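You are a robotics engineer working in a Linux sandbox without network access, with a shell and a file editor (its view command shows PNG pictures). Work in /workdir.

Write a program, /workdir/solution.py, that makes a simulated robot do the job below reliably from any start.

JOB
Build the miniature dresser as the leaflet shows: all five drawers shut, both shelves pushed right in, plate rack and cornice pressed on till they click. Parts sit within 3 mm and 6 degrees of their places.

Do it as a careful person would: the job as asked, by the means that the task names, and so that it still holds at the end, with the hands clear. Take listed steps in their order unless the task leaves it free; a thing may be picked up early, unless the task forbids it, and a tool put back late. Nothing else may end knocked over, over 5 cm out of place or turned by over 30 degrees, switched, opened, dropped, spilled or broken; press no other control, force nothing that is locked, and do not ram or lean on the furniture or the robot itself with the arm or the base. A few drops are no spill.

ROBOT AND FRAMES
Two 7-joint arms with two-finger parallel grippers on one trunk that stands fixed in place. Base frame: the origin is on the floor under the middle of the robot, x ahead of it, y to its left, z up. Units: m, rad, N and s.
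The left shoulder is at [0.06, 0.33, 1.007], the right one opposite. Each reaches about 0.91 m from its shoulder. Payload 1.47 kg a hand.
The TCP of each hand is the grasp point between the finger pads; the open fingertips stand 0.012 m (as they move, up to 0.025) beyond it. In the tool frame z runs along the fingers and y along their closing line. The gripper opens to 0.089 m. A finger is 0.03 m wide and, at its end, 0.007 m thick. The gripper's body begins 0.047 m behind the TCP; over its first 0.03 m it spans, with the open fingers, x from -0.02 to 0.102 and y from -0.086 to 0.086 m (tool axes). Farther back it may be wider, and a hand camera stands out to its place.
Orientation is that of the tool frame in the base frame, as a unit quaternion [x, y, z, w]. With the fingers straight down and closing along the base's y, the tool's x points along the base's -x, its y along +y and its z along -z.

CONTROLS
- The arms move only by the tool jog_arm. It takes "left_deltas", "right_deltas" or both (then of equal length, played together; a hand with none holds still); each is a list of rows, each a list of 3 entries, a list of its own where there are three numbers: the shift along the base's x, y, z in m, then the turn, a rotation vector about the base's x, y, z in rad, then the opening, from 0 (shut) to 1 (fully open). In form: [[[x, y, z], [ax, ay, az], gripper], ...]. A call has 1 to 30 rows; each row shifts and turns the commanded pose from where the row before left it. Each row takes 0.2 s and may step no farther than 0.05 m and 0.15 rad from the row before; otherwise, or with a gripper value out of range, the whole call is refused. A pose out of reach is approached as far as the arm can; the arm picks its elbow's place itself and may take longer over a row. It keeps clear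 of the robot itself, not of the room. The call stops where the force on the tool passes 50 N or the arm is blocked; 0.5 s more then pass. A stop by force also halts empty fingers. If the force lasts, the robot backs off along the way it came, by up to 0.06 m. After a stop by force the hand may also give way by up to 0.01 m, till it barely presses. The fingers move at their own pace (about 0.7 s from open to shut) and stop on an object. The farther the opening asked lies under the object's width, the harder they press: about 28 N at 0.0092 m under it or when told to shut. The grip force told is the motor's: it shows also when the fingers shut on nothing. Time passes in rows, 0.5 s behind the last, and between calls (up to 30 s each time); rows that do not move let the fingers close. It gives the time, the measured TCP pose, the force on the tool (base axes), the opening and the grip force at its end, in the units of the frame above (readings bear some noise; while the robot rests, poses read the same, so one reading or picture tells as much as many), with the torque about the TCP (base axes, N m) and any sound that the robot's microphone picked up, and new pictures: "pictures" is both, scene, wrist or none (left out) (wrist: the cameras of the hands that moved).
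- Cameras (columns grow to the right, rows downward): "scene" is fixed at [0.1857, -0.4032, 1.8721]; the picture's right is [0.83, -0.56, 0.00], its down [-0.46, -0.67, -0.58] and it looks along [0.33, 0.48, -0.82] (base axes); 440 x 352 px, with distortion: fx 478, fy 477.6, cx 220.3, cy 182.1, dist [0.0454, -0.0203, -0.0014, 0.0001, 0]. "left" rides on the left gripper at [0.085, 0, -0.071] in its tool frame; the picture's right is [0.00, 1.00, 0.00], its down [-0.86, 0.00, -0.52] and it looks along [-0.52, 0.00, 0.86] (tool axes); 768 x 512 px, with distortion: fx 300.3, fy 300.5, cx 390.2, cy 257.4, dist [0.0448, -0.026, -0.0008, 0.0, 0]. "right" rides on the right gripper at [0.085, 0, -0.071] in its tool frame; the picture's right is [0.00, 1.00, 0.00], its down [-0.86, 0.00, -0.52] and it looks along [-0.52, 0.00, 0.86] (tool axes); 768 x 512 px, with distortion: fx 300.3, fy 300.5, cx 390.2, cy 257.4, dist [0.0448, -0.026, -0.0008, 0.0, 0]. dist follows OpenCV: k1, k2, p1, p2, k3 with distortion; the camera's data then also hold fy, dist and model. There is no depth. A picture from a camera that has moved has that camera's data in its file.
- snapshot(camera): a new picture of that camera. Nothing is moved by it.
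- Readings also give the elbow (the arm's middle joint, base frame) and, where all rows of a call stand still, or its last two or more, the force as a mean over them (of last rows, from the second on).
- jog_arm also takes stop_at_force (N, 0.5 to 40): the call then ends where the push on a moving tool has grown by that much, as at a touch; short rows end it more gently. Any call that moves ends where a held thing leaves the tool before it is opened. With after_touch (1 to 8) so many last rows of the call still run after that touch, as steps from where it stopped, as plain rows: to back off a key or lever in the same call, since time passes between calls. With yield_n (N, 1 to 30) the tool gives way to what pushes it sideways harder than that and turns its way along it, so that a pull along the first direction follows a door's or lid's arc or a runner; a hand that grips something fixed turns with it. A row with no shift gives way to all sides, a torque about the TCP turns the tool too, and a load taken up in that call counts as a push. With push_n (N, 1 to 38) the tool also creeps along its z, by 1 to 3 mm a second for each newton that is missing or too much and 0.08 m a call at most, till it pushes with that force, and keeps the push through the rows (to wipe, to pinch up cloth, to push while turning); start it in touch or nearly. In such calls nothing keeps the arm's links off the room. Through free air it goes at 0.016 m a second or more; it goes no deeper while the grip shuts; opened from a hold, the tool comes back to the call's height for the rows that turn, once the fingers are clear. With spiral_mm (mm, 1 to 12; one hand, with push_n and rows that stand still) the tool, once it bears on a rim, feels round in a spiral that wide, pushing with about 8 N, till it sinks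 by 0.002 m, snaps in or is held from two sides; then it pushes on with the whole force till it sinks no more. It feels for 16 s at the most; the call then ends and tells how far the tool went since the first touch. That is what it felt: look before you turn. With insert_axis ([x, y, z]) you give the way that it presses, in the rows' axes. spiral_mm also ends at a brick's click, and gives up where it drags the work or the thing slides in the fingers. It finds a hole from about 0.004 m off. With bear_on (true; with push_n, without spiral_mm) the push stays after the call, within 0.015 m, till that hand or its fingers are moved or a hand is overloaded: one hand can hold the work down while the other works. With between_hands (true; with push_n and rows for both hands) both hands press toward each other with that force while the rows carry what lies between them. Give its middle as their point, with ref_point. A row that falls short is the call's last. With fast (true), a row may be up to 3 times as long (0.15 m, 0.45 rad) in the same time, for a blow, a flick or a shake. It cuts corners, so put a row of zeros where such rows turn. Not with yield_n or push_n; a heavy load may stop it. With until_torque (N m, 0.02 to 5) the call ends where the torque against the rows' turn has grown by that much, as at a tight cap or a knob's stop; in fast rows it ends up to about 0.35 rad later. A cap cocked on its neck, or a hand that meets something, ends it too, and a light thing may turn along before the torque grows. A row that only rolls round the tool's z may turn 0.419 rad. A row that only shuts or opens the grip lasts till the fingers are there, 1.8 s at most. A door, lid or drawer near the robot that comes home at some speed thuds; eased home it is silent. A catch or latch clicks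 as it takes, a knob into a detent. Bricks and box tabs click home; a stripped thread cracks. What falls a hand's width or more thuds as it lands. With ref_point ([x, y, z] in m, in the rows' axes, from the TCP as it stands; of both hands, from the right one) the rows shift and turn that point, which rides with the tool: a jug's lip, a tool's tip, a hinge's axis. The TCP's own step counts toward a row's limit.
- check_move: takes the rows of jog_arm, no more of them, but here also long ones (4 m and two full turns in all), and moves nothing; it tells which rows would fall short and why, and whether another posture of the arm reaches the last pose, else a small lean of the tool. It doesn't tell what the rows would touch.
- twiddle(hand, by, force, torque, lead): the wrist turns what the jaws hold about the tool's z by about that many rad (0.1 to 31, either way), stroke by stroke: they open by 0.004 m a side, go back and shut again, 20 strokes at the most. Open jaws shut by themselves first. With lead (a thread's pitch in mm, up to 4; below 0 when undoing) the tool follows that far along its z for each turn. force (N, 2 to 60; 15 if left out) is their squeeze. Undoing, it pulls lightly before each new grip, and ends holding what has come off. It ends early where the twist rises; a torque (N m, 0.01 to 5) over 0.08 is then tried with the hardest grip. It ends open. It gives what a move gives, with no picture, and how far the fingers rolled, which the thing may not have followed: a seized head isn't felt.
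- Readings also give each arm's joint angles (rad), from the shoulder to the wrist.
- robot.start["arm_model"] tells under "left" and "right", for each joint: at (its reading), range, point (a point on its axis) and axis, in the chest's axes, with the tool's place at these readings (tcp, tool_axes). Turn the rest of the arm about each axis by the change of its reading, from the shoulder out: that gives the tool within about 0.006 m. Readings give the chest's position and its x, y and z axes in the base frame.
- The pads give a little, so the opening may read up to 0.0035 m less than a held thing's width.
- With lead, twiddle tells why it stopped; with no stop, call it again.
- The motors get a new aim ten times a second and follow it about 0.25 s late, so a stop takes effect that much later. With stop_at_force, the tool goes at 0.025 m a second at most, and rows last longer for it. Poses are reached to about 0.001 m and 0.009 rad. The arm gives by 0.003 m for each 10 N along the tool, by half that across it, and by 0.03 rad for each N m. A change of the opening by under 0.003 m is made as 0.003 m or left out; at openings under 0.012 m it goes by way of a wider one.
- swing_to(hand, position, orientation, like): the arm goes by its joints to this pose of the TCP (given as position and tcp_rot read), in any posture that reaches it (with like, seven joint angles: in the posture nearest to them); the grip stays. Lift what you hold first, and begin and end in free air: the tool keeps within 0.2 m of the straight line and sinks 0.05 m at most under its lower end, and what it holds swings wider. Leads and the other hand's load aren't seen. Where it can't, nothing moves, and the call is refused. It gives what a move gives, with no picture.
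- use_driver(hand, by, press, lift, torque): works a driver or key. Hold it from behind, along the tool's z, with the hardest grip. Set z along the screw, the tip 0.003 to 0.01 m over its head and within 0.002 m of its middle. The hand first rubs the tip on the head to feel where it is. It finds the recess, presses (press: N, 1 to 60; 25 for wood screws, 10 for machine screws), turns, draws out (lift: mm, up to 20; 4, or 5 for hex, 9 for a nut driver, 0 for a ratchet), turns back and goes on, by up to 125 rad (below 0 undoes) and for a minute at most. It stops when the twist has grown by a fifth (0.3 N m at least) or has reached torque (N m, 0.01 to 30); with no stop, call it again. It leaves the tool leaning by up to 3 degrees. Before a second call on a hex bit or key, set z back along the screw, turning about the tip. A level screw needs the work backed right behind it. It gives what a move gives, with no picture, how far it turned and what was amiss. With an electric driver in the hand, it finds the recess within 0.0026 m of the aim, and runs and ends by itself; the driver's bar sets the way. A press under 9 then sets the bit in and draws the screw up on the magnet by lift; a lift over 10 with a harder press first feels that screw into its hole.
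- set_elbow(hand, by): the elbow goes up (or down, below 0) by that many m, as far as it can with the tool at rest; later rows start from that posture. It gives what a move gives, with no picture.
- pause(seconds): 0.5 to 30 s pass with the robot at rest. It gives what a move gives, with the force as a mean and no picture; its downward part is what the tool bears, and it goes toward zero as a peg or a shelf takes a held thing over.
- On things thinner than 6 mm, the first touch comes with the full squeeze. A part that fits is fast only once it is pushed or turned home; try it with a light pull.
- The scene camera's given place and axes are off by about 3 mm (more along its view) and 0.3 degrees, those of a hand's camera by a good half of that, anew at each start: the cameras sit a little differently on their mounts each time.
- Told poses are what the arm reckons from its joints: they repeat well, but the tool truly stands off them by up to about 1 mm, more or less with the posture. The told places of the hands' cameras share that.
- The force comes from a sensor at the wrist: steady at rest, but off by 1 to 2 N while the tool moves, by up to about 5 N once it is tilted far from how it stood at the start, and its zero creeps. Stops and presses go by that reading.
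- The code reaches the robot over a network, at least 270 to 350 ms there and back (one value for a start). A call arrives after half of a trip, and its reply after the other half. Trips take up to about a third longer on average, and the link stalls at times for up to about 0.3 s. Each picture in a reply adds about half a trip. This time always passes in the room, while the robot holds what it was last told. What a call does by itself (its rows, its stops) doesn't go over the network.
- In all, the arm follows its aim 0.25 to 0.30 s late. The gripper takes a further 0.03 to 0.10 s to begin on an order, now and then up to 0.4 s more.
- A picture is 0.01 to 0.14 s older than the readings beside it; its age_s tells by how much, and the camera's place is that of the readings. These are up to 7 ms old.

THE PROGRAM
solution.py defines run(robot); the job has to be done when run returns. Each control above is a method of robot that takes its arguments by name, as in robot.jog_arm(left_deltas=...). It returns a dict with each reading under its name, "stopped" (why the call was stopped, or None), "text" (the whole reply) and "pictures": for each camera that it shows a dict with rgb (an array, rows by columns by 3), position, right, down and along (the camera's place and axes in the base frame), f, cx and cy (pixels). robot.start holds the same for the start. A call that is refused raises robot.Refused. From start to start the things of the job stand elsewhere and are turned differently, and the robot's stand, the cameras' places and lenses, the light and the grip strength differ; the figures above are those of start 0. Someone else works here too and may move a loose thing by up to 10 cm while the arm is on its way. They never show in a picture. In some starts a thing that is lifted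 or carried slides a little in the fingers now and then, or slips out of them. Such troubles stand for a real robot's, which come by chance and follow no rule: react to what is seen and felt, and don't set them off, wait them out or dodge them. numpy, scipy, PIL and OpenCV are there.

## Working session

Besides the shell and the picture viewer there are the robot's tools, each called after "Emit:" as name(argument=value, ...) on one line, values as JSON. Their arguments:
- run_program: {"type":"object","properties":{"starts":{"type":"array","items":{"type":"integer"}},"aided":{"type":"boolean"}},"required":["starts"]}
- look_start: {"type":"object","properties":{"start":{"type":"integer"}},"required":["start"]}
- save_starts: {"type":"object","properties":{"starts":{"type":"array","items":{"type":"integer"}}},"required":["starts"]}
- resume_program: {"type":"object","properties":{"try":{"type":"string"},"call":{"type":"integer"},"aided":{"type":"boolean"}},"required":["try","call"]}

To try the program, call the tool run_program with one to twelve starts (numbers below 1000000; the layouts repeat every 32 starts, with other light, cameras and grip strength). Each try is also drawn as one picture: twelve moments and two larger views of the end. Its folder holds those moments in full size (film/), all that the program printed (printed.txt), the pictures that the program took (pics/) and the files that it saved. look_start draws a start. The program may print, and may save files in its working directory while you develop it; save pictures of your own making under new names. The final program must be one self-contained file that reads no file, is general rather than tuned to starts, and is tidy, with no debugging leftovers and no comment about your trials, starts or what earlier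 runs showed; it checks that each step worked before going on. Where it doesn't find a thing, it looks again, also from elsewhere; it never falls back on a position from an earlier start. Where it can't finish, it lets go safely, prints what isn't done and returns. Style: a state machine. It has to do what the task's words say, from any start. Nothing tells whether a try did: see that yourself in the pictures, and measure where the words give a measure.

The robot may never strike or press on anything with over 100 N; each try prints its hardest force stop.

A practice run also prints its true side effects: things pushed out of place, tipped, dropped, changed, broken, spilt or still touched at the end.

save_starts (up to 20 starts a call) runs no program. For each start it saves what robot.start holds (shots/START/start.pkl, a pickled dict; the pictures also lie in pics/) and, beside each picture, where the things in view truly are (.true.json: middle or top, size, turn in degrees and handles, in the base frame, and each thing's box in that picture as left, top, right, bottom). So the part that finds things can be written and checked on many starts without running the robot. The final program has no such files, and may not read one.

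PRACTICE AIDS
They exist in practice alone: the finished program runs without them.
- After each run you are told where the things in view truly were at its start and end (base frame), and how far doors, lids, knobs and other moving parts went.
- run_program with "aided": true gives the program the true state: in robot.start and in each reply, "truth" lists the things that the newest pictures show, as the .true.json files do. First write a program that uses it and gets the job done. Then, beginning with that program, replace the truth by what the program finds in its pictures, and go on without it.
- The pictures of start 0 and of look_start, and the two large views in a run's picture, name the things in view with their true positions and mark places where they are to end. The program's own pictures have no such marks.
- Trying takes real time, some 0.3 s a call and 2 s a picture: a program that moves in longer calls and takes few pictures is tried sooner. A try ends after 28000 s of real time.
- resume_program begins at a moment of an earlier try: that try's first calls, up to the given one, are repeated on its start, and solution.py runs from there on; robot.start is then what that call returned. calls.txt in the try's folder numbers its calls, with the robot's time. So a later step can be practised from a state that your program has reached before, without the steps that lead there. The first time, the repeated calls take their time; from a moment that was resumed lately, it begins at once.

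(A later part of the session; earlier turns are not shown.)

```bash
cd /workdir; cat src/75_see.py
```

```text
# ---------------------------------------------------------------- looking

SEEN, SURE, CERTAIN = 0.72, 0.95, 1.1
DECIDED = 120
# Where a survey looks, on the table from its front left corner, and with which heading in degrees.
SURVEY = [(0.16, -0.13, 25), (0.12, -0.27, -45), (0.14, -0.4, 30), (0.13, -0.57, -45),
          (0.13, -0.5, 55), (0.3, -0.64, 10), (0.14, -0.74, 20)]
WORK_AREA = np.array([(0, -0.98, 0), (0.5, 0, 0)])


def sights(azimuth, slope, distance, leeway=40):
    """Ways to look at something, costing more the further they are from the given one (degrees and m)."""
    return [((azimuth + aside) * DEG, (slope + steeper) * DEG, distance * longer, abs(aside) / 30 + abs(steeper) / 15 + 4 * (longer - 1))
            for aside in range(-leeway, leeway + 1, 20) for steeper in (-10, 0, 10, 20) for longer in (1, 1.15, 1.35)]


def lays(kind):
    """How a part may lie, in stages from the usual to the odd.

    Each comes with a rating that makes the stage needless, and with how many wrong places are worth trying.
    """
    def tilted(rest, angle, azimuth):
        T = turn(level(azimuth * DEG) * angle * DEG) @ rest
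        return moved(T, -EZ * apply(T, kind.corners)[:, 2].min())

    def raised(rests, *heights):
        return [moved(rest, EZ * (TABLE_TOP + height * MM)) for rest in rests for height in heights]
    yield np.inf, 5, raised(kind.rests[:1], *{SHELF: (0, 13), RACK: (0, 6)}.get(kind, (0,)))
    yield SURE, 5, raised(kind.rests[1:], 0, 4)
    yield SEEN + 0.06, 10, raised(kind.rests[:1], 4, 9, 13, 20, 26, 70) + raised(kind.rests[1:], 9, 13, 70)
    for angle in (20, 10, 30):
        yield SEEN + 0.11, 24, raised([tilted(rest, angle, azimuth) for rest in kind.rests for azimuth in range(0, 360, 45)], 2)


def assembled(fitted):
    """The base with the parts of some slots, each so far out."""
    return functools.reduce(lambda kind, slot: kind.joined(slot.kind, slot.out(fitted[slot])), fitted, BASE)


class Observer(Mover):
    """Finds the table and the parts, and keeps track of them.

    Fitted tells for each slot that has its part how far out that is. Done are the slots that have been checked.
    """

    def __init__(self, robot):
        super().__init__(robot)
        self.fitted, self.done, self.ghosts = {}, set(), []

    @property
    def dresser(self):
        return next((part for part in self.parts if part.plain is BASE), None)

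    def fit(self, slot, out):
        """Takes the part of a slot as riding with the base, so far out; with None, as not being there."""
        self.fitted[slot] = out
        if out is None:
            del self.fitted[slot]
        if self.dresser:
            self.dresser.kind = assembled(self.fitted)
            self.dresser.shape = self.dresser.kind.shape

    def lose(self, part):
        if part is self.dresser:
            self.done.clear()
        super().lose(part)

    def missing(self, kind):
        return KIT[kind] - sum(part.plain is kind for part in self.parts) - sum(slot.kind is kind for slot in self.fitted)

    def others(self, part):
        return [other for other in self.parts if other is not part]

    def snap(self, hand):
        view = self.rig.snap(hand)
        found = table_tint(view, self.bench.T)
        hand.tints += [] if found is None else [found]
        view.table = np.median(hand.tints or [(-0.3, 0.06)], 0)
        return view

    def look(self, points, ways, skip=()):
        """A picture of the points by the best placed empty hand, or None if none gets there."""
        def choose():
            found = (self.vantage(hand, np.array(points), ways, skip) for hand in self.hands if not self.load(hand))
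            return min(filter(None, found), key=lambda option: option.cost, default=None)
        option = self.arrive(choose)
        return option and self.snap(option.hand)

    def find_table(self, pictures):
        """Finds the table in one picture of each camera. Tells whether it did."""
        if not all([self.rig.calibrate(hand, pictures[hand.name]) for hand in self.hands]):
            return False
        views = [self.rig.view_of(pictures[hand.name], hand) for hand in self.hands] + [self.rig.view_of(pictures["scene"])]
        relief = Relief(views, (0.55, -0.3), (0.95, 0.1), 0.72, 4 * MM)
        score, T = relief.candidates(BENCH.shape, moved(BENCH.rests[0], EZ * (TABLE_TOP - 0.028)), np.arange(-6, 7) * 0.5 * DEG, 1)[0]
        bench = Thing(BENCH.shape, T)
        refine([bench], views, [spread((5, 5, 1), (0, 0, 0.4))], wobble=2 * MM, reaches=(5, 4, 3, 2))
        if score > 0.4:
            self.furnish(bench.T, bench.T @ LEAFLET_NEAR[0])
        return score > 0.4

    def find_leaflet(self, views):
        """The leaflet's pose. Its printed columns fit too, so it is sought from several places."""
        trials = [Part(LEAFLET, self.bench.T @ T) for T in LEAFLET_NEAR]
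        for trial in trials:
            for reach in (spread((30, 40, 0), (0, 0, 7)), spread((15, 18, 0), (0, 0, 2))):
                search(trial, views, reach, self.parts, 5000)
            refine([trial], views, [spread((5, 5, 0), (0, 0, 1))], self.parts, wobble=1 * MM)
        return max(trials, key=lambda trial: rating(trial, views, self.parts)).T

    def survey(self, aside):
        """Looks over the whole work area, with all headings turned aside by so many degrees."""
        self.unknown = Blocks.of((0, 450, -950, 0, 0, 115 if self.missing(RACK) else 72)).at(self.bench.T)
        self.unknown = sum((LEAFLET.blocks.at(self.bench.T @ T, 0.03) for T in LEAFLET_NEAR[1:3]), self.unknown)
        try:
            views = [self.look(apply(self.bench.T, [(x, y, 0.01)]), sights(azimuth + aside, 60, 0.29)) for x, y, azimuth in SURVEY]
        finally:
            self.unknown = Blocks()
        views = list(filter(None, views))
        if len(views) < 3:
            raise Trouble("the table can't be looked over")
        refine([self.bench], views, [spread((5, 5, 0.5), (0, 0, 0.4))], self.parts, wobble=1 * MM, reaches=(8, 5, 3, 2))
        self.furnish(self.bench.T, self.find_leaflet(views))
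        for view in views:
            self.notice(view)
        self.find(views, *apply(self.bench.T, WORK_AREA))
        self.gone.clear()

    def look_around(self, spot):
        """Looks for missing parts near where one was last; also for those that it may have knocked aside."""
        spot = np.append(spot[:2], TABLE_TOP)
        self.unknown = Blocks([(pose(spot), (0.17, 0.17, 0.06), 0.0)])
        try:
            views = list(filter(None, [self.look([spot], sights(azimuth, 60, 0.27)) for azimuth in (40, -40)]))
        finally:
            self.unknown = Blocks()
        if views:
            for part in self.others(self.dresser):
                beside = not part.hand and part.kind.bulk.at(part.T).distance(spot[None]).min() < 0.06
                if beside and not any(self.track(part, view) for view in self.nearest(part, views)):
                    self.parts.remove(part)
            self.find(views, spot - 0.17, spot + 0.17, None if len(views) > 1 else 2)

    def nearest(self, part, views, count=4):
        points = apply(part.T, part.shape.corners())
        merits = [view.shows(points, [self.leaflet]).mean() ** 2 / np.linalg.norm(view.camera[:3, 3] - points.mean(0)) for view in views]
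        return [views[i] for i in np.argsort(merits)[::-1][:count] if merits[i] > 0]

    def clashes(self, part, others, slack=3 * MM):
        """Whether a part would lie in another, in a fixture, in the air, off the table or where a closer look found nothing."""
        inside = apply(part.T, part.kind.balls[0])
        loose = sum((other.kind.bulk.at(self.where(other)) for other in others), Blocks())
        borne = (loose + (HOLDERS + BENCH.blocks).at(self.bench.T)).distance(apply(part.T, part.shape.points)).min() < slack
        return (((loose + self.fixtures).distance(inside).min(1) < -0.5 * MM).mean() > 0.2 or not borne or not self.over_table(inside.mean(0), 0)
                or any(kind is part.plain and near(T, part.T, 4, 6) for kind, T in self.ghosts))

    def find(self, views, low, high, stages=None):
        """Adds the missing parts that the views show between two corners."""
        relief, judged = Relief(views, low, high, 0.09), {kind: [] for kind in KIT}
        kinds = {kind: assembled(self.fitted) if kind is BASE else kind for kind in KIT}
        for stage in list(zip(*(lays(kind) for kind in kinds.values())))[:stages]:
            for plain, (enough, tries, rests) in zip(KIT, stage):
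                best = self.best_apart(judged)
                own = [score for score, part in best if part.plain is plain]
                if len(own) < self.missing(plain) or min(own, default=np.inf) < enough:
                    sure = [part for score, part in best if score > SURE or part.shape.half[0] > kinds[plain].shape.half[0]]
                    judged[plain] += self.judge(relief, plain, kinds[plain], rests, tries, self.parts + sure)
        found = [part for _, part in self.best_apart(judged)]
        self.parts += found
        for part in found:
            close = self.nearest(part, views)
            self.weigh_facing(part, close)
            refine([part], close, [lying(part, 1, 1)], self.others(part), wobble=0.7 * MM)
            self.settle(part)

    def judge(self, relief, plain, kind, rests, tries, known):
        """Fits the likeliest places of a kind of part, and rates each. A drawer's plain sides fit too easily, and count for less."""
        yaws = np.arange(0, 360, 3 if kind.shape.half[0] > 0.04 else 6) * DEG
        places = sorted((item for rest in rests for item in relief.candidates(kind.shape, rest, yaws, 8)), key=lambda item: -item[0])
        parts = (Part(kind, T) for score, T in places if score > 0.35)
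        judged = []
        for part in itertools.islice((part for part in parts if not self.clashes(part, known, 7 * MM)), self.missing(plain) + tries):
            part.plain, close = plain, self.nearest(part, relief.views)
            if close:
                search(part, close, lying(part, 3, (5, 5, 3)), known, 600)
                if kind.shape.half[0] > 0.05:
                    slide(part, close, known)
                pair = [part, part.at(part.T @ part.twin)]
                for one in pair:
                    refine([one], close, [lying(one, (3, 3, 2), (2, 2, 3))], known, wobble=0.7 * MM)
                handicap = 0.14 * (plain in DRAWERS and part.T[2, 2] < 0.7)
                judged.append(max(((rating(one, close, known) - handicap, one) for one in pair), key=lambda item: item[0]))
        return judged

    def best_apart(self, judged):
        """The best rated of the judged parts that can all be there together."""
        chosen = []
        for score, part in sorted(itertools.chain(*judged.values()), key=lambda item: -item[0]):
            wanted = sum(other.plain is part.plain for _, other in chosen) < self.missing(part.plain)
            if score > SEEN and wanted and not self.clashes(part, self.parts + [other for _, other in chosen]):
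                chosen.append((score, part))
        return chosen

    def squared(self, part):
        """A part's pose when levelled on the bare table or, if held, squared with the pads; None if it is far from that.

        A part that has nothing to lean on is levelled from further off.
        """
        if part.hand:
            closing = part.T[:3, np.abs(part.T[1, :3]).argmax()]
            square = turn(np.cross(closing * np.sign(closing[1]), EY)) @ part.T
            return square if near(square, part.T, 5, 2.5) else None
        rest = max(part.kind.rests, key=lambda rest: rest[2, :3] @ part.T[2, :3])
        square = upright(*apply(part.T, part.shape.centre)[:2], self.bench.T[2, 3], heading((part.T @ inv(rest))[:, 0])) @ rest
        standing = part.plain is BASE and rest is part.kind.rests[0]
        if standing:
            square[:2, 3] = part.T[:2, 3]
        off = np.abs(apply(square, part.kind.corners) - apply(part.T, part.kind.corners))[:, 2].max()
        if 3 * MM < off < 9 * MM and not standing:
            beside = [other for other in self.parts if other.hand or not near(other.T, part.T, 15, 180)]
            props = sum((other.kind.bulk.at(self.where(other)) for other in beside), self.fixtures)
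            return square if props.distance(apply(square, part.shape.points)).min() > -1 * MM else None
        return square if off < 9 * MM else None

    def settle(self, part):
        square = self.squared(part)
        part.T = part.T if square is None else square

    def leeway(self, part, mm, degrees):
        """The spreads of a part that may have slid and turned so far on the table or between the pads. The dresser may rock."""
        if self.squared(part) is None:
            return spread(mm, degrees)
        if part.hand:
            return lying(part, (mm, 0.7, mm), (0.15, degrees, 0.15))
        tilt = 0.7 if part.plain is BASE else 0.1
        return lying(part, (mm, mm, 1.0), (tilt, tilt, degrees))

    def weigh_facing(self, part, views):
        """Counts the views' votes on which way round a part is, and turns it if they tell against it or it would be sunk in the table."""
        sunk = [apply(self.where(part) @ T, part.kind.corners)[:, 2].min() < self.bench.T[2, 3] - 3.5 * MM for T in (np.eye(4), part.twin)]
        part.facing += DECIDED * (int(sunk[1]) - int(sunk[0]))
        by_knob = part.kind in DRAWERS and part.twin[1, 1] < 0
        if by_knob or part.facing < 3 * DECIDED:
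            votes = knob_votes if by_knob else facing_votes
            part.facing = min(3 * DECIDED, part.facing + sum(votes(part, part.twin, view, self.others(part)) for view in views))
        if part.facing < 0:
            part.T, part.facing = part.T @ part.twin, -part.facing

    def track(self, part, view, may_tilt=True):
        """Fits a known part to a view, searching ever wider as long as that rates clearly better. Tells whether it is there.

        A held part may also have swung round between the pads.
        """
        others, margin = self.others(part), 0.08 if part.hand else 0.03
        best, found, wide = SEEN - 0.05 - margin, None, self.leeway(part, 12, 12)
        stages = [(self.leeway(part, 1.5, 1), 0, 0), (self.leeway(part, 3.5, 3), 1200, 0), (wide, 4000, 0)]
        stages += [(spread(6, 8), 4000, 0)] * may_tilt + [(wide, 4000, swung) for swung in (20, -20, 40, -40, 60, -60) if part.hand]
        for reach, tries, swung in stages:
            if swung and best > SURE:
                break
            trial = part.at(turned_about(part.T, EZ * 0.01, EY * swung * DEG))
            if tries or part.plain is BASE:
                self.settle(trial)
            if tries:
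                search(trial, [view], reach, others, tries)
            if tries and part.plain in (SHELF, CORNICE):
                refine([trial], [view], [reach / 1.5], others, reaches=(3, 2))
                slide(trial, [view], others)
            refine([trial], [view], [reach / 1.5], others)
            score = rating(trial, [view], others)
            if score > best + margin:
                best, found = score, trial.T
            if best > CERTAIN + 0.05 * (not tries):
                break
        part.T = part.T if found is None else found
        return found is not None

    def tie(self, view, part):
        """Moves a view's camera, which may be off by a few mm, so that it shows a part where that is believed.

        Tells whether it then does.
        """
        seen, others = part.at(part.T), self.others(part)
        search(seen, [view], spread(4, 0.3), others, 2000)
        refine([seen], [view], [spread(3, 0.3)], others)
        shown = rating(seen, [view], others) > SEEN
        if shown:
            view.camera = part.pose_in(view) @ inv(seen.pose_in(view)) @ view.camera
        return shown

    def notice(self, view, skip=()):
        """Forgets the lying parts that a view should show and doesn't."""
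        for part in [part for part in self.parts if not part.hand and part not in skip]:
            votes = colour_votes(part, view, self.parts)
            in_sight = len(votes) > 300 and view.shows(apply(part.T, part.shape.corners())).mean() > 0.7
            if in_sight and votes.mean() < -0.45 and support(part, [view], self.parts, 2.0) < 0.35:
                self.lose(part)
```

```bash
cd /workdir; cat src/85_handle.py
```

```text
# ---------------------------------------------------------------- handling parts

GUARD, BEAR, PRESS, FIRM_PRESS = 14, 9, 26, 35
# How far the arm gives for each newton, and how much of that it gives outward when it presses down.
GIVE, OUTWARD = 0.55 * MM, 0.3
# How far aside of its way a part is led in at each attempt. A drawer also goes in a little high, to clear the rail under it.
ATTEMPTS, OVER_RAIL = np.array([0, 0, 0.8, -0.8]) * MM, 1.1 * MM


class Handler(Chooser):
    """Carries out the chosen moves, and checks each by sight and by feel.

    A step that finds things lying otherwise than believed does nothing more and returns False, to be chosen anew.
    """

    def __init__(self, robot):
        super().__init__(robot)
        self.ways_out, self.bearing, self.clicked = {}, {}, set()

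    def enter(self, hand, T, way_out):
        """Moves gently into a tight place, and notes the way out of it and the opening for that."""
        self.ways_out[hand] = way_out, hand.asked
        self.jog(hand, [T], 0.005, stop_at_force=GUARD)

    def relax(self, hand):
        """Takes the strain off an arm that presses on something."""
        for _ in range(2):
            if not near(hand.aim, hand.T, 1.5, 1):
                self.jog(hand, [hand.T], 0.006)

    def leave(self, hand):
        self.bearing.pop(hand, None)
        if hand in self.ways_out:
            self.relax(hand)
            way_out, opening = self.ways_out.pop(hand)
            if opening > hand.asked and not self.load(hand):
                self.rig.grip(hand, opening)
            self.jog(hand, way_out, 0.008)

    def close(self, hand, least, most, name):
        """Closes the fingers, which must then hold something of such a width."""
        self.rig.grip(hand, 0)
        if not max(least - 3 * MM, least / 2) < hand.width < most + 3 * MM:
            raise Trouble(f"the {hand.name} hand didn't get hold of the {name}")

    def let_go(self, hand, part, opening):
        self.relax(hand)
        part.T, part.hand, part.tries, part.needs = self.where(part), None, 0, Blocks()
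        self.ways_out[hand] = [hand.T @ shift(z=-BACK)], opening
        self.leave(hand)

    def bear(self, hand, force):
        """Presses down step by step, keeping the tool over its spot, until it reads this force or something clicks."""
        spot, clicks = hand.T[:3, 3], self.rig.clicks
        down = OUTWARD * unit((hand.arm.shoulder - spot) * (1, 1, 0)) - EZ
        for _ in range(8):
            missing, aside = force - hand.force[2], (spot - hand.T[:3, 3]) * (1, 1, 0)
            if (missing < 2 and np.linalg.norm(aside) < 1.2 * MM) or spot[2] - hand.T[2, 3] > 0.014 or self.rig.clicks > clicks:
                break
            self.jog(hand, [moved(hand.aim, aside + down * GIVE * min(missing, 11))], 0.003)

    def keep_down(self):
        """Has a hand that holds the dresser bear on it; any stop of the other hand takes its push off."""
        for hand, force in self.bearing.items():
            self.bear(hand, force)

    def refresh(self, part, view):
        """Fits a lying part and its neighbours to a view. Tells whether the part is nearly as it was believed."""
        believed = part.T
        self.notice(view, [part])
        if not self.track(part, view):
            self.ghosts.append((part.plain, part.T))
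            self.lose(part)
            raise Trouble(f"the {part.kind.name} isn't where it was")
        self.weigh_facing(part, [view])
        self.settle(part)
        for other in self.others(part):
            close = not other.hand and other.kind.bulk.at(other.T).distance(apply(part.T, part.shape.corners())).min() < 0.05
            if close and view.shows(apply(other.T, other.shape.corners()), [part]).mean() > 0.6 and self.track(other, view):
                self.settle(other)
        return near(believed, part.T, 6, 6)

    def inspect(self, part, view):
        """Fits a held part to a view. Tells whether it is nearly as it was believed."""
        believed = part.T
        self.notice(view)
        if not self.track(part, view):
            raise Trouble(f"the {part.kind.name} doesn't show in the {part.hand} hand")
        self.weigh_facing(part, [view])
        return near(believed, part.T, 4, 5)

    def study(self, part):
        """Takes a close, low look at a lying part, from one end or the other."""
        side = heading(part.T[:, 1] + part.T[:, 2]) / DEG + (30, 150, -60)[part.looks % 3]
        part.looks += 1
        distance = 0.14 + part.shape.half.max()
        view = self.look(apply(part.T, part.shape.corners()), sights(side, 30, distance) + sights(side + 180, 30, distance), [part])
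        if view:
            self.refresh(part, view)

    def take(self, part, pick):
        """Grips a lying part and lifts it."""
        hand, believed = pick.hand, part.T
        self.begin(hand, pick.way, pick.opening)
        if not self.refresh(part, self.snap(hand)):
            return False
        if part.facing < DECIDED and part.looks < 3:
            self.study(part)
            return False
        approach, tool, *carried = (part.T @ inv(believed) @ T for T in pick.tools)
        others = self.room + self.blocks_of([part])
        part.failed_grips.append(pick.slant)
        if hand_room(others, np.array([tool, tool, blend(approach, tool, 0.5)]), np.array([pick.width, pick.opening, pick.opening])).min() < 0.3 * MM:
            return False
        self.jog(hand, [approach, blend(approach, tool, 0.4)], 0.01)
        self.enter(hand, moved(tool, -EZ * pick.sink), [approach])
        self.close(hand, pick.grip.width, pick.width, part.kind.name)
        part.old_places.append(part.T)
        part.T, part.hand, part.pinched, part.tries = inv(pick.grip.T), hand.name, pick.grip.width, 0
        self.ways_out[hand] = carried[-1:], pick.opening
        self.jog(hand, carried, 0.006)
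        del self.ways_out[hand]
        self.rig.grip(hand, 0)
        self.check(hand)
        self.inspect(part, self.snap(hand))
        part.failed_grips.pop()
        return True

    def hand_over(self, part, move):
        giver, taker, meeting = move.pick.hand, move.drop.hand, move.meeting
        self.travel(giver, meeting.giving)
        believed = part.T
        if not self.inspect(part, self.snap(giver)):
            return False
        self.begin(taker, meeting.taking, move.opening)
        self.check(giver)
        self.inspect(part, self.snap(taker))
        if not near(believed, part.T, 7, 7):
            return False
        tool = self.where(part) @ move.drop.grip.T
        self.jog(taker, [tool @ shift(z=-BACK), tool @ shift(z=-0.6 * BACK)], 0.01)
        self.enter(taker, tool, [tool @ shift(z=-BACK)])
        self.close(taker, move.width, move.width, part.kind.name)
        del self.ways_out[taker]
        self.ways_out[giver] = [giver.T @ shift(z=-BACK)], part.pinched + WIDER[1]
        part.T, part.hand, part.pinched = inv(move.drop.grip.T), taker.name, move.width
        self.leave(giver)
        self.check(taker)
        self.inspect(part, self.snap(taker))
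        return True

    def set_down(self, part, drop):
        hand, (hover, T) = drop.hand, drop.aim.poses
        self.travel(hand, drop.way)
        if not self.inspect(part, self.snap(hand)) or self.gone:
            return False
        self.jog(hand, [hover @ inv(part.T), moved(T, EZ * 0.012) @ inv(part.T)], 0.01)
        self.enter(hand, moved(T, -EZ * 0.7 * MM) @ inv(part.T), [hover @ inv(part.T)])
        self.let_go(hand, part, drop.opening)
        self.refresh(part, self.snap(hand))
        return True

    def put_down(self, part):
        """Lets go of a held part just over the table, however it then lies."""
        hand = self.holder(part)
        for _ in range(4):
            way = self.dump(part)
            with contextlib.suppress(Blocked):
                if way:
                    self.travel(hand, way)
                break
        lowest = min(apply(self.where(part), part.kind.corners)[:, 2].min(), hand.T[2, 3] - tip(0) - 2 * MM)
        self.touch(hand, moved(hand.T, EZ * (self.bench.T[2, 3] + 1 * MM - lowest)), 6, 0.005)
        self.let_go(hand, part, part.pinched + WIDER[1])
        self.lose(part)

    def dislodge(self, part):
        """Shoves a part that no hand can take to where one may, and has it looked for anew."""
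        believed, shove = part.T, self.arrive(lambda: self.shove(part))
        if shove and self.refresh(part, self.snap(shove.hand)):
            hover, start, end, _, _ = (moved(T, (part.T - believed)[:3, 3] * (1, 1, 0)) for T in shove.tools)
            self.shoves.append(round(shove.azimuth % 360 / 45))
            self.enter(shove.hand, start, [hover])
            self.touch(shove.hand, end, 7, 0.004)
            self.ways_out[shove.hand] = [moved(shove.hand.T, (T - shove.tools[2])[:3, 3]) for T in shove.tools[3:]], 0.0
            self.leave(shove.hand)
        self.lose(part)

    def slot_sights(self, slot, sides=(-40, 40), slope=25):
        ahead = heading(self.dresser.T[:, 1]) / DEG
        return [sight for side in sides for sight in sights(ahead + side, slope, 0.16 + slot.kind.shape.half[0], 20)]

    def watch(self, hand, part, drop):
        """Brings a hand to where it sees a part go into its slot. Tells whether it did."""
        slot = drop.aim.slot
        points = np.vstack([apply(self.dresser.T @ slot.out(out), slot.nose) for out in (STAND_OFF[slot.kind] * MM, slot.free + 2 * MM)])
        return bool(self.arrive(lambda: self.vantage(hand, points, self.slot_sights(slot), [part], self.taken_by(drop),
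                                                     hand_shape(drop.width).at(drop.tools[1]))))

    def spot_dresser(self, view):
        if not self.dresser or not self.track(self.dresser, view, may_tilt=False):
            if self.dresser:
                self.lose(self.dresser)
            raise Trouble("the dresser isn't where it was")

    def close_in(self, touch):
        """Brings the fingertips to just before a spot on the dresser. Gives the tool's pose at that spot."""
        self.spot_dresser(self.snap(touch.hand))
        if not near(touch.frame, self.dresser.T, 9, 5):
            self.settle(self.dresser)
            raise Trouble("the dresser has moved")
        hover, start, end = (self.dresser.T @ inv(touch.frame) @ T for T in touch.tools)
        self.enter(touch.hand, start, [start, hover])
        return end

    def lay_on(self, touch):
        """Brings a hand onto the dresser's top, and grips that if the touch has a width."""
        self.jog(touch.hand, [self.close_in(touch)], 0.004, stop_at_force=GUARD)
        if touch.width:
            self.close(touch.hand, touch.width, touch.width, "dresser")

    def hold_down(self, slot, work):
        """Has the other hand hold the dresser, so that it neither slides nor tips. Tells whether it does."""
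        brace = self.arrive(lambda: self.brace(slot, work))
        if brace:
            self.lay_on(brace)
            self.bearing[brace.hand] = brace.hand.force[2] + (BEAR / 2 if brace.width else BEAR)
            self.keep_down()
        return bool(brace)

    def measure(self, part, watcher=None):
        """Fits a held part and the dresser together in new pictures.

        A part that is pressed on hides the dresser from its own hand's camera, and a shelf is half hidden from the watcher's.
        So the watcher's view is tied to the other by the one that both show well.
        """
        hand, dresser = self.holder(part), self.dresser
        views = [self.snap(hand)]
        self.check(hand)
        self.inspect(part, views[0])
        view = watcher and self.snap(watcher)
        if view and part.kind in (RACK, CORNICE) and self.tie(view, part):
            self.spot_dresser(view)
            views.append(view)
        else:
            self.spot_dresser(views[0])
            if view and self.tie(view, dresser) and self.track(part, view):
                views.append(view)
        self.weigh_facing(part, views[1:])
        refine([part, dresser], views, [self.leeway(part, 1.5, 1.5), self.leeway(dresser, 1, 1)], self.parts, wobble=0.6 * MM)

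    def tool_for(self, part, slot, out, aside=0.0):
        """The tool's pose that puts a held part so far out of its slot, and so far over or behind its way."""
        return self.dresser.T @ moved(slot.out(out), np.cross(EX, slot.way) * aside) @ inv(part.T)

    def line_up(self, part, slot, watcher):
        for _ in range(5):
            T = self.tool_for(part, slot, STAND_OFF[slot.kind] * MM)
            if not near(T, self.holder(part).T, 60, 12):
                break
            self.jog(self.holder(part), [T], 0.006)
            self.measure(part, watcher)
            _, aside, angle = self.misfit(part, slot)
            if aside < 1.5 * MM and angle < 1.2 * DEG:
                return
        raise Trouble(f"the {slot.name} can't be lined up")

    def lead_in(self, part, drop, watcher, aside):
        """Leads a part that is lined up into its slot. Tells whether it went in; if not, it is drawn back."""
        hand, slot = drop.hand, drop.aim.slot
        self.ways_out[hand] = [self.tool_for(part, slot, STAND_OFF[slot.kind] * MM)], drop.opening
        self.jog(hand, [self.tool_for(part, slot, slot.free + 3 * MM, aside)], 0.003)
        self.touch(hand, self.tool_for(part, slot, slot.free - 5 * MM, aside), 10 if self.bearing else 6)
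        self.keep_down()
        self.measure(part, watcher)
        out, off, angle = self.misfit(part, slot)
        went_in = out < slot.free - 2.5 * MM and off < 3 * MM and angle < 5 * DEG
        if went_in and not slot.pressed:
            if self.touch(hand, moved(hand.aim, self.dresser.T[:3, :3] @ slot.way * (out - drop.aim.left)), GUARD, 0.003):
                self.keep_down()
                self.measure(part, watcher)
                went_in = self.misfit(part, slot)[0] < drop.aim.left + 7 * MM
        if not went_in:
            self.leave(hand)
        return went_in

    def mount(self, part, drop):
        """Brings a held part into its slot and lets it go, while the other hand holds the dresser or watches."""
        hand, slot, helper = drop.hand, drop.aim.slot, self.rig.other(drop.hand)
        self.travel(hand, drop.way)
        drop.way = self.planner(hand, skip=[part]).best(drop.tools, hand.q) or drop.way
        watcher = helper if slot.pressed and self.watch(helper, part, drop) else None
        self.measure(part, watcher)
        if self.gone or not near(self.tool_for(part, slot, STAND_OFF[slot.kind] * MM), drop.tools[1], 8, 5):
            return False
        if not slot.pressed and self.hold_down(slot, drop):
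            watcher = helper if slot.kind is SHELF else None
        elif not slot.pressed and self.watch(helper, part, drop):
            watcher = helper
        clicks = self.rig.clicks
        for aside in ATTEMPTS + OVER_RAIL * (part.kind in DRAWERS):
            self.line_up(part, slot, watcher)
            try:
                if self.lead_in(part, drop, watcher, aside):
                    break
            except Trouble:
                if part not in self.parts:
                    self.fit(slot, slot.free / 2)
                raise
        else:
            part.facing = 0
            raise Trouble(f"the {slot.name} doesn't go in")
        if slot.pressed:
            self.press(hand, slot, PRESS, clicks)
        self.parts.remove(part)
        self.fit(slot, drop.aim.left)
        self.let_go(hand, part, drop.opening)
        self.leave(helper)
        self.settle(self.dresser)
        return True

    def press(self, hand, slot, force, clicks):
        """Presses a part on until there have been more than so many clicks, with this force at most."""
        if self.rig.clicks == clicks:
            self.bear(hand, hand.force[2] + force)
        if self.rig.clicks > clicks:
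            self.clicked.add(slot)

    def press_again(self, slot):
        """Presses with the fingertips on top, where they can't slide down as a grip may."""
        touch = self.arrive(lambda: self.on_top(self.hands, gripping=False))
        if not touch:
            raise Trouble(f"the {slot.name} can't be reached for a press")
        clicks = self.rig.clicks
        self.lay_on(touch)
        self.press(touch.hand, slot, FIRM_PRESS, clicks)
        self.leave(touch.hand)

    def push_home(self, slot, braced):
        push = self.arrive(lambda: self.push(slot, self.hands))
        if not push:
            raise Trouble(f"the {slot.name} can't be reached for a push")
        if braced:
            self.hold_down(slot, push)
        self.touch(push.hand, moved(self.close_in(push), self.dresser.T[:3, :3] @ slot.way * (2 + 2 * braced) * MM), GUARD, 0.003)
        self.fit(slot, 0.0)
        self.leave(push.hand)
        self.leave(self.rig.other(push.hand))

    def gauge(self, slot, view):
        """How far out of its slot a view shows a part, or None if it doesn't show there."""
        rest = Part(assembled({other: out for other, out in self.fitted.items() if other is not slot}), self.dresser.T)
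        others, outs = [rest, *self.others(self.dresser)], np.arange(-1 * MM, slot.free, 1.5 * MM)
        trials = [Part(slot.kind, rest.T @ slot.out(out)) for out in outs]
        part = trials[np.argmax([support(trial, [view], others, 1.5) for trial in trials] - np.abs(outs - self.fitted[slot]))]
        play = spread(np.where(slot.way != 0, 2, 0.3), (0.5, 1, 0.3) if slot.pressed else (0.5, 0.3, 1))
        refine([part, rest], [view], [play, self.leeway(self.dresser, 1, 1)], others)
        votes = colour_votes(part, view, others)
        if rating(part, [view], others) < SEEN or votes.sum() < 0:
            return None
        return ((apply(slot.seat, slot.nose) - apply(inv(rest.T) @ part.T, slot.nose)) @ slot.way).max()

    def view_slot(self, slot, sides):
        """A picture of a slot; of the cornice a level one, as it hides its seam from above."""
        ways = self.slot_sights(slot, sides, 0 if slot.kind is CORNICE else 25)
        view = self.look(apply(self.dresser.T @ slot.seat, slot.kind.shape.corners()), ways, [self.dresser])
        if not view:
            raise Trouble(f"the {slot.name} can't be looked at")
        self.notice(view, [self.dresser])
        self.spot_dresser(view)
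        return view
```

```bash
cd /workdir; cat src/90_run.py; cat dev/lg.sh; cat dev/core.py
```

```text
# ---------------------------------------------------------------- the state machine

State = enum.Enum("State", "ORIENT SURVEY PLAN FETCH DELIVER SEAT CHECK REVIEW RECOVER GIVE_UP DONE")
# How far out of its slot a part may show: at a first look, at most, and once it has clicked.
HOME, NEARLY_HOME, LATCHED = 1.3 * MM, 2.2 * MM, 3.5 * MM


class Builder(Handler):
    """Each state is a method that does one step and gives the next state. Any trouble leads to RECOVER."""

    def __init__(self, robot):
        super().__init__(robot)
        self.part = self.slot = None
        self.searches, self.setbacks, self.reviewed = 0, 0, False
        self.steps, self.pushes = collections.Counter(), collections.Counter()

    def run(self):
        state = State.ORIENT
        while state is not State.DONE:
            self.steps[self.slot] += 1
            if self.steps[self.slot] > 90:
                state = State.GIVE_UP
            try:
                following = getattr(self, "on_" + state.name.lower())()
                self.setbacks *= state in (State.PLAN, State.RECOVER)
                state = following
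            except Trouble as trouble:
                print(f"{state.name}: {trouble}")
                state = State.DONE if state is State.GIVE_UP else State.RECOVER

    def on_orient(self):
        """Finds the table; if the first pictures don't show it, from a little aside."""
        if self.find_table(self.rig.robot.start["pictures"]):
            return State.SURVEY
        for step in (0.04, -0.08, 0.04):
            for hand in self.hands:
                self.jog(hand, [moved(hand.T, (0.02, step, 0))])
            pictures = {}
            for camera in ("scene", "left", "right"):
                self.rig.call("snapshot", camera=camera)
                pictures.update(self.rig.reply["pictures"])
            if self.find_table(pictures):
                return State.SURVEY
        return State.GIVE_UP

    def on_survey(self):
        """Looks for the missing parts: first where they were last, then all over the table."""
        if self.gone:
            self.searches = min(self.searches, 2)
            self.look_around(self.gone.pop())
        else:
            self.searches += 1
            self.survey((0, 35, -35)[(self.searches - 1) % 3])
        return State.PLAN

    def on_plan(self):
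        """Turns to the leaflet's next slot, once everything is found and nothing is in hand."""
        self.slot = slot = next((slot for slot in SLOTS if slot not in self.done), None)
        self.part = next((part for part in self.parts if part.hand), None)
        if not any(self.missing(kind) for kind in KIT):
            self.searches, self.gone = 0, []
        elif self.gone or self.searches < 3:
            return State.SURVEY
        if not self.dresser:
            return State.GIVE_UP
        if slot is None:
            return State.REVIEW
        if self.part:
            return State.DELIVER
        if slot in self.fitted:
            return State.CHECK if self.stands() else State.FETCH
        return State.FETCH if any(part.kind is slot.kind for part in self.parts) else State.GIVE_UP

    def aims_for(self, part, site):
        """The aims that would finish with a part for now, or none if it only has to be put aside."""
        if part is self.dresser:
            return [] if self.blockers(ZONE.at(site)) else [self.table_aim(site)]
        ready = np.array_equal(site, self.dresser.T) and not set(self.blockers(ZONE.at(site))) - {part}
        wanted = part.kind is self.slot.kind and self.slot not in self.fitted
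        return self.slot_aims(self.slot) if ready and wanted and part.tries < 11 else []

    def move_for(self, part, site):
        """The best move of a part: to its aim, if need be by way of the other hand, else to a free place."""
        holds, aims = self.holds(part), self.aims_for(part, site)
        if not holds:
            return None
        move = aims and self.direct(part, holds, aims)
        if aims and not move and (part.kind not in DRAWERS or len(part.old_places) > 2):
            move = self.relayed(part, holds, aims)
        if move:
            return move
        if aims and part is not self.dresser and not self.reachable_slot(part, aims):
            self.bad_sites.append(self.dresser.T)
        spots = self.spot_aims(part, site)
        moves = itertools.chain((self.direct(part, holds, [aim]) for aim in spots[:40]), (self.relayed(part, holds, [aim]) for aim in spots[:6]))
        return next(filter(None, moves), None)

    def reachable_slot(self, part, aims):
        drops = self.drops(part, aims, part.kind.grips)
        return any(self.reachable(hand, drops, [part]) for hand in self.hands)

    def on_fetch(self):
        """Takes up what is in the way, or the dresser if it has to move, or the part for the slot."""
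        site = self.site()
        wanted = [part for part in self.parts if part.kind is self.slot.kind]
        wanted.sort(key=lambda part: gap(part.T, site)[0] + 0.1 * len(part.failed_grips) - part.T[2, 2])
        crowd = list(dict.fromkeys(part for needy in self.parts for part in self.blockers(needy.needs) if part is not needy))
        parts = crowd or self.blockers(ZONE.at(site)) or (wanted if np.array_equal(site, self.dresser.T) else [self.dresser])
        for self.part in parts:
            move = self.move_for(self.part, site)
            if move:
                return State.DELIVER if self.take(self.part, move.pick) else State.PLAN
        if not self.clear_way_to(parts[0]):
            self.dislodge(parts[0])
        return State.PLAN

    def on_deliver(self):
        """Takes the held part one step on: to the other hand, onto the table or into its slot.

        After many tries it is set down to be taken afresh, and in the end put down just anyhow.
        """
        part = self.part
        part.tries += 1
        self.check(self.holder(part))
        move = part.tries < 20 and self.move_for(part, self.site())
        if not move:
            self.put_down(part)
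        elif move.meeting:
            self.hand_over(part, move)
        elif not move.drop.aim.slot:
            self.set_down(part, move.drop)
        elif self.mount(part, move.drop):
            return State.SEAT if part.kind in DRAWERS else State.CHECK
        return State.PLAN

    def on_seat(self):
        slot = self.slot
        self.pushes[slot] += 1
        if self.pushes[slot] > 7:
            return State.GIVE_UP
        if slot.pressed:
            self.press_again(slot)
        else:
            self.push_home(slot, slot.kind is SHELF or self.pushes[slot] > 2)
        return State.CHECK

    def on_check(self):
        """A part counts as in place when it shows right home. One that is to click must have done so, or withstood firm presses."""
        slot = self.slot
        for sides in ((-40, 40), (0,)):
            view = self.view_slot(slot, sides)
            out = self.gauge(slot, view)
            if out is not None:
                break
        if slot in self.clicked and (out is None or out < LATCHED or self.pushes[slot] > 1):
            out = 0.0
        self.fit(slot, out)
        if out is None:
            self.gone.append((self.dresser.T @ slot.out(slot.free))[:3, 3])
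            raise Trouble(f"the {slot.name} isn't in its place")
        silent = slot.pressed and slot not in self.clicked and self.pushes[slot] < 2
        if silent or out > (NEARLY_HOME if self.reviewed or self.pushes[slot] > 1 else HOME):
            return State.SEAT
        for other in [other for other in self.fitted if other not in self.done]:
            if other is slot or (self.reviewed and not other.pressed and (self.gauge(other, view) or 1) < HOME):
                self.fit(other, 0.0)
                self.done.add(other)
        for memory in (self.ghosts, *(hand.shunned for hand in self.hands)):
            memory.clear()
        return State.PLAN

    def on_review(self):
        """Has every slot checked once more, and then clears the hands."""
        if not self.reviewed:
            self.reviewed = True
            self.done.clear()
            return State.PLAN
        for hand in self.hands:
            self.park(hand)
        print("The dresser is built.")
        return State.DONE

    def on_recover(self):
        """Backs the hands out of tight places; after several troubles in a row, well away."""
        self.setbacks += 1
        for part in self.parts:
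            part.tries += 2 * bool(part.hand)
        for hand in reversed(list(self.ways_out)):
            self.leave(hand)
        for hand in self.parking if self.setbacks > 2 else ():
            if hand.T[2, 3] < TABLE_TOP + 0.25:
                self.jog(hand, [moved(hand.T, EZ * 0.03)], 0.008)
            with contextlib.suppress(Blocked):
                self.park(hand)
        return State.PLAN if self.bench else State.GIVE_UP

    def on_give_up(self):
        print("Not done:", ", ".join(slot.name for slot in SLOTS if slot not in self.done) or "clearing the hands")
        for hand in reversed(list(self.ways_out)):
            with contextlib.suppress(Trouble):
                self.leave(hand)
        for hand in self.parking:
            with contextlib.suppress(Trouble):
                if self.load(hand):
                    self.put_down(self.load(hand))
                self.park(hand)
        return State.DONE


def run(robot):
    Builder(robot).run()
#!/bin/bash
# lg.sh RUN/START pattern before after [max]: compact excerpt of a log round the first matches
r=$(printf "%03d" ${1%/*}); grep -v "facing.*[0-9] $\|^PLAN" /workdir/runs/${r}_start${1#*/}/log.txt | sed -E 's/^ +//; s/ t=None//; s/small drawer/sm/g; s/wide drawer/wi/g; s/plate rack/rack/g; s/track //; s/  +/ /g; s/-0\.0/0/g; s/0\.0([] |])/0\1/g' | grep -m ${5:-1} -B$3 -A$4 -E "$2" | cut -c1-${W:-150}
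import pickle,glob,sys,time,json
for _f in sorted(glob.glob('/workdir/src/[1-9]*.py')): exec(compile(open(_f).read(),_f,'exec'))
np.set_printoptions(precision=4,suppress=True,linewidth=170)
def cam_of(p): return pose(p['position'],Rotation.from_matrix(np.column_stack([p['right'],p['down'],p['along']])).as_matrix())
def sheet(ims,cols,out='/workdir/dev/v/a.png'):
    ims=list(ims)
    while len(ims)%cols: ims.append(ims[0]*0)
    cv2.imwrite(out,np.vstack([np.hstack(ims[i:i+cols]) for i in range(0,len(ims),cols)])[...,::-1])
def overlay(view,things,size=(760,400),pad=15,gamma=1.0,full=False,others=()):
    U=[Trace(t,view,[o for o in [*things,*others] if o is not t],5000).uv for t in things]
    U=np.vstack(U); H,W=view.image.shape[:2]
    if full or len(U)==0: lo,hi=np.array([0,0]),np.array([W,H])
    else: lo=np.clip(U.min(0)-pad,0,[W-8,H-8]).astype(int); hi=np.clip(U.max(0)+pad,8,[W,H]).astype(int)
    sc=min(size[0]/(hi[0]-lo[0]),size[1]/(hi[1]-lo[1]))
    im=(255*(np.clip(view.image,0,255)/255)**gamma).astype(np.uint8)
    im=cv2.resize(im[lo[1]:hi[1],lo[0]:hi[0]],None,fx=sc,fy=sc,interpolation=cv2.INTER_CUBIC)
    for u in (U-lo+0.5)*sc-0.5: cv2.circle(im,(int(u[0]*16),int(u[1]*16)),13,(255,0,0),-1,cv2.LINE_AA,4)
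    im=np.ascontiguousarray(im[::-1,::-1])
    o=np.zeros((size[1],size[0],3),np.uint8); o[:im.shape[0],:im.shape[1]]=im[:size[1],:size[0]]
    return o
KINDS={k.name:k for k in KIT}
def rundir(run): return glob.glob('/workdir/runs/%03d_start%s'%(int(run.split('/')[0]),(run+'/*').split('/')[1]))[0]
def true_base(st):
    t=[t for t in st['truth'] if t['name']=='dresser base'][0]
    return upright(*t['centre'],t['yaw']*DEG)@pose(-BASE.shape.centre)
def dd(A,B): o=offset(A,B); return np.round(np.r_[o[:3]/MM,o[3:]/DEG],1)
def parts_of(st):
    parts=[]
    for nm,T,hand,pi,fa,tw in st['parts']:
        p=Part(KINDS[nm],T); p.hand,p.pinched,p.facing,p.twin=hand,pi,fa,tw
        if p.kind is BASE:
            p.kind=assembled({SLOTS[i]:o for i,o in (st['fitted'] if 'fitted' in st else dict.fromkeys(st['filled'],0)).items()}); p.shape=p.kind.shape
        parts.append(p)
    return parts
def load_view(run,n):
    d=pickle.load(open(rundir(run)+f'/v{int(n):03d}.pkl','rb'))
    pic=dict(d['pic']); pic['rgb']=cv2.imdecode(pic['jpg'],1)
    v=View(pic,d['camera'],d['tools'],Blocks(d['screens'])); v.table=d['table']; v.n=int(n); v.pic=pic
    return v,parts_of(d['state']),d['state']
def builder_at(st):
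    from types import SimpleNamespace as NS
    start=dict(st['model'])
    for n,T,q,wd in zip(('left','right'),st['T'],st['q'],st['width']):
        for k,v in (('position',T[:3,3]),('tcp_rot',Rotation.from_matrix(T[:3,:3]).as_quat()),('joint angles',q),('gripper_width',wd),('ft_force',np.zeros(3))): start[n+'_'+k]=v
    w=Builder(NS(start=start)); w.parking=dict(zip(w.hands,st['parking'])); w.furnish(st['bench'],st['leaflet']); w.parts=parts_of(st)
    for h,m,t,a in zip(w.hands,st['mounts'],st['tints'],st['asked']): h.mount,h.tints,h.asked=m,t,a
    w.fitted={SLOTS[i]:o for i,o in st['fitted'].items()}; w.done={SLOTS[i] for i in st['done']}
    w.slot=next((s for s in SLOTS if s not in w.done),None)
    return w
def state(run,n): return pickle.load(open(rundir(run)+'/s%04d.pkl'%n,'rb'))
```

```bash
cd /workdir; W=220 dev/lg.sh 27/11 TROUBLE 14 12 90
```

```text
touch 14 False moved 16.7 short 0.5 [-0.3 -0.2 -0.1]
lead_in True [[-0.3, -0.2, -0.1], [-0.7, 0.3, 12.2]]
relax right 1 [0.2 0.7 1.2]
SEAT right sm call 331 t=735.9 cpu 175
tips left c1.1 [ 0. 0.71 -0.71] [ 41. -49.36 60.81]
v68 base [-0.1 0.3 -1.2|-0.2 -0.2 -0.1] r1.13
touch 14 False moved 30.1 short 1.0 [-0.8 0. -0.1]
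CHECK right sm call 340 t=754.7 cpu 177
v69 base [-0.1 1.7 0.3|0.2 0.3 1.5] r1.13
gauge v69 right sm -0.2
FETCH rack call 346 cpu 179
move rack r c6.5 pick 1,3,1.31,0,0.61 g[-39. 12. -13.] o19 -> l 1,28,4.71,0 g[ 0. 0. 93.] at [ 0.55 -0.11 0.94] slot left 0 o44
v70 rack FAILED [0 0 0|0 0 0] r0.35
LOSE rack (0.802 029 0.749 y36 t94) v 70
TROUBLE the rack isn't where it was call 354 v 70
RECOVER rack call 354 cpu 206
SURVEY rack call 354 cpu 206
found []
SURVEY rack call 360 cpu 280
facing rack 0 -> 6 TURNED
found [('rack', '(0.645 -0.413 0.770 y-90 t116)', 6)]
FETCH rack call 383 cpu 491
move rack NONE
LOSE rack (0.685 -0.413 0.790 y-90 t116) v 79
SURVEY rack call 383 cpu 492
found []
SURVEY rack call 389 cpu 595
```

```bash
cd /workdir; grep -n "rack" runs/027_start11/log.txt | cut -c1-220 | head -20; python3 dev/vw.py 27/11 70 71 72 -f; cat dev/vw.py
```

```text
12:    facing plate rack 0 -> 360 
13:    found [('small drawer', '(0.648 0.354 0.739 y-90 t0)', 360), ('wide drawer', '(0.653 0.105 0.744 y106 t0)', 195), ('small drawer', '(0.570 0.221 0.739 y93 t0)', 360), ('wide drawer', '(0.568 0.310 0.744 y-27 t0)',
17:    track v8 wide drawer   [0.2 -0.7 -0.4|0.0 0.0 0.2] r1.21
20:    track v9 wide drawer left  [-0.0 0.7 0.2|0.2 0.1 -0.1] r1.14
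24:    track v10 wide drawer left  [-0.0 -0.1 0.1|-0.1 0.1 -0.1] r1.01
25:    track v11 wide drawer   [-0.3 -0.2 -0.7|-0.0 0.0 0.0] r1.12
29:    track v12 base   [-0.7 0.9 -0.5|0.0 -0.1 -0.0] r1.26
32:    track v13 base left  [-0.0 0.0 -0.1|-0.0 0.0 -0.0] r1.23
36:    track v14 base left  [-0.0 0.0 -0.0|-0.0 0.0 0.0] r1.23
37:    track v15 base   [0.1 -0.3 -0.6|0.1 0.0 0.1] r1.26
41:    track v16 wide drawer   [0.3 -0.3 -0.3|0.0 0.0 0.0] r1.22
42:    track v16 small drawer   [0.7 0.1 -0.6|0.0 0.0 0.2] r1.16
43:    track v16 small drawer   [-0.3 -0.3 -0.6|0.0 -0.0 0.3] r1.24
45:    track v17 wide drawer left  [0.1 0.6 0.2|-0.5 -0.0 0.1] r1.16
48:    track v18 wide drawer left  [-0.1 -0.1 0.0|-0.0 0.0 -0.0] r1.06
49:    track v19 wide drawer   [-0.4 0.0 -1.0|-0.0 0.0 -0.1] r1.04
50:    track v19 small drawer   [0.0 0.1 -0.4|0.0 0.0 0.0] r1.23
54:    track v20 small drawer   [0.4 -0.4 -0.5|-0.0 0.0 -0.0] r1.21
56:    track v21 small drawer left  [0.1 0.3 -0.0|-0.2 -0.0 0.1] r1.13
59:    track v22 small drawer left  [0.0 -0.2 0.3|-0.3 -0.0 0.1] r1.06
# vw.py RUN n1 n2 ... [-f full] [-n no overlay] [-k kind substring] : sheet of traced views with the believed parts drawn in
exec(open('/workdir/dev/core.py').read())
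if __name__=='__main__':
    a=sys.argv[1:]; full='-f' in a; raw='-n' in a; kind=a[a.index('-k')+1].split(',') if '-k' in a else None
    ns=[x for x in a[1:] if x.isdigit()]; ims=[]
    size=(760,480) if len(ns)<=4 else (506,330)
    for n in ns:
        v,parts,st=load_view(a[0],n)
        sel=[p for p in parts if not kind or any(k in p.kind.name or k==p.hand for k in kind)]
        sel=[p for p in sel if len(Trace(p,v,[],50).uv)]
        if raw or not sel:
            im=cv2.resize(np.clip(v.image,0,255).astype(np.uint8),size)[::-1,::-1].copy()
        else: im=overlay(v,sel,size,full=full,others=[p for p in parts if p not in sel],gamma=0.8)
        cv2.putText(im,n,(5,20),0,0.7,(255,255,0),2); ims.append(im)
    sheet(ims,1 if len(ns)==1 else 2 if len(ns)<=4 else 3)
```

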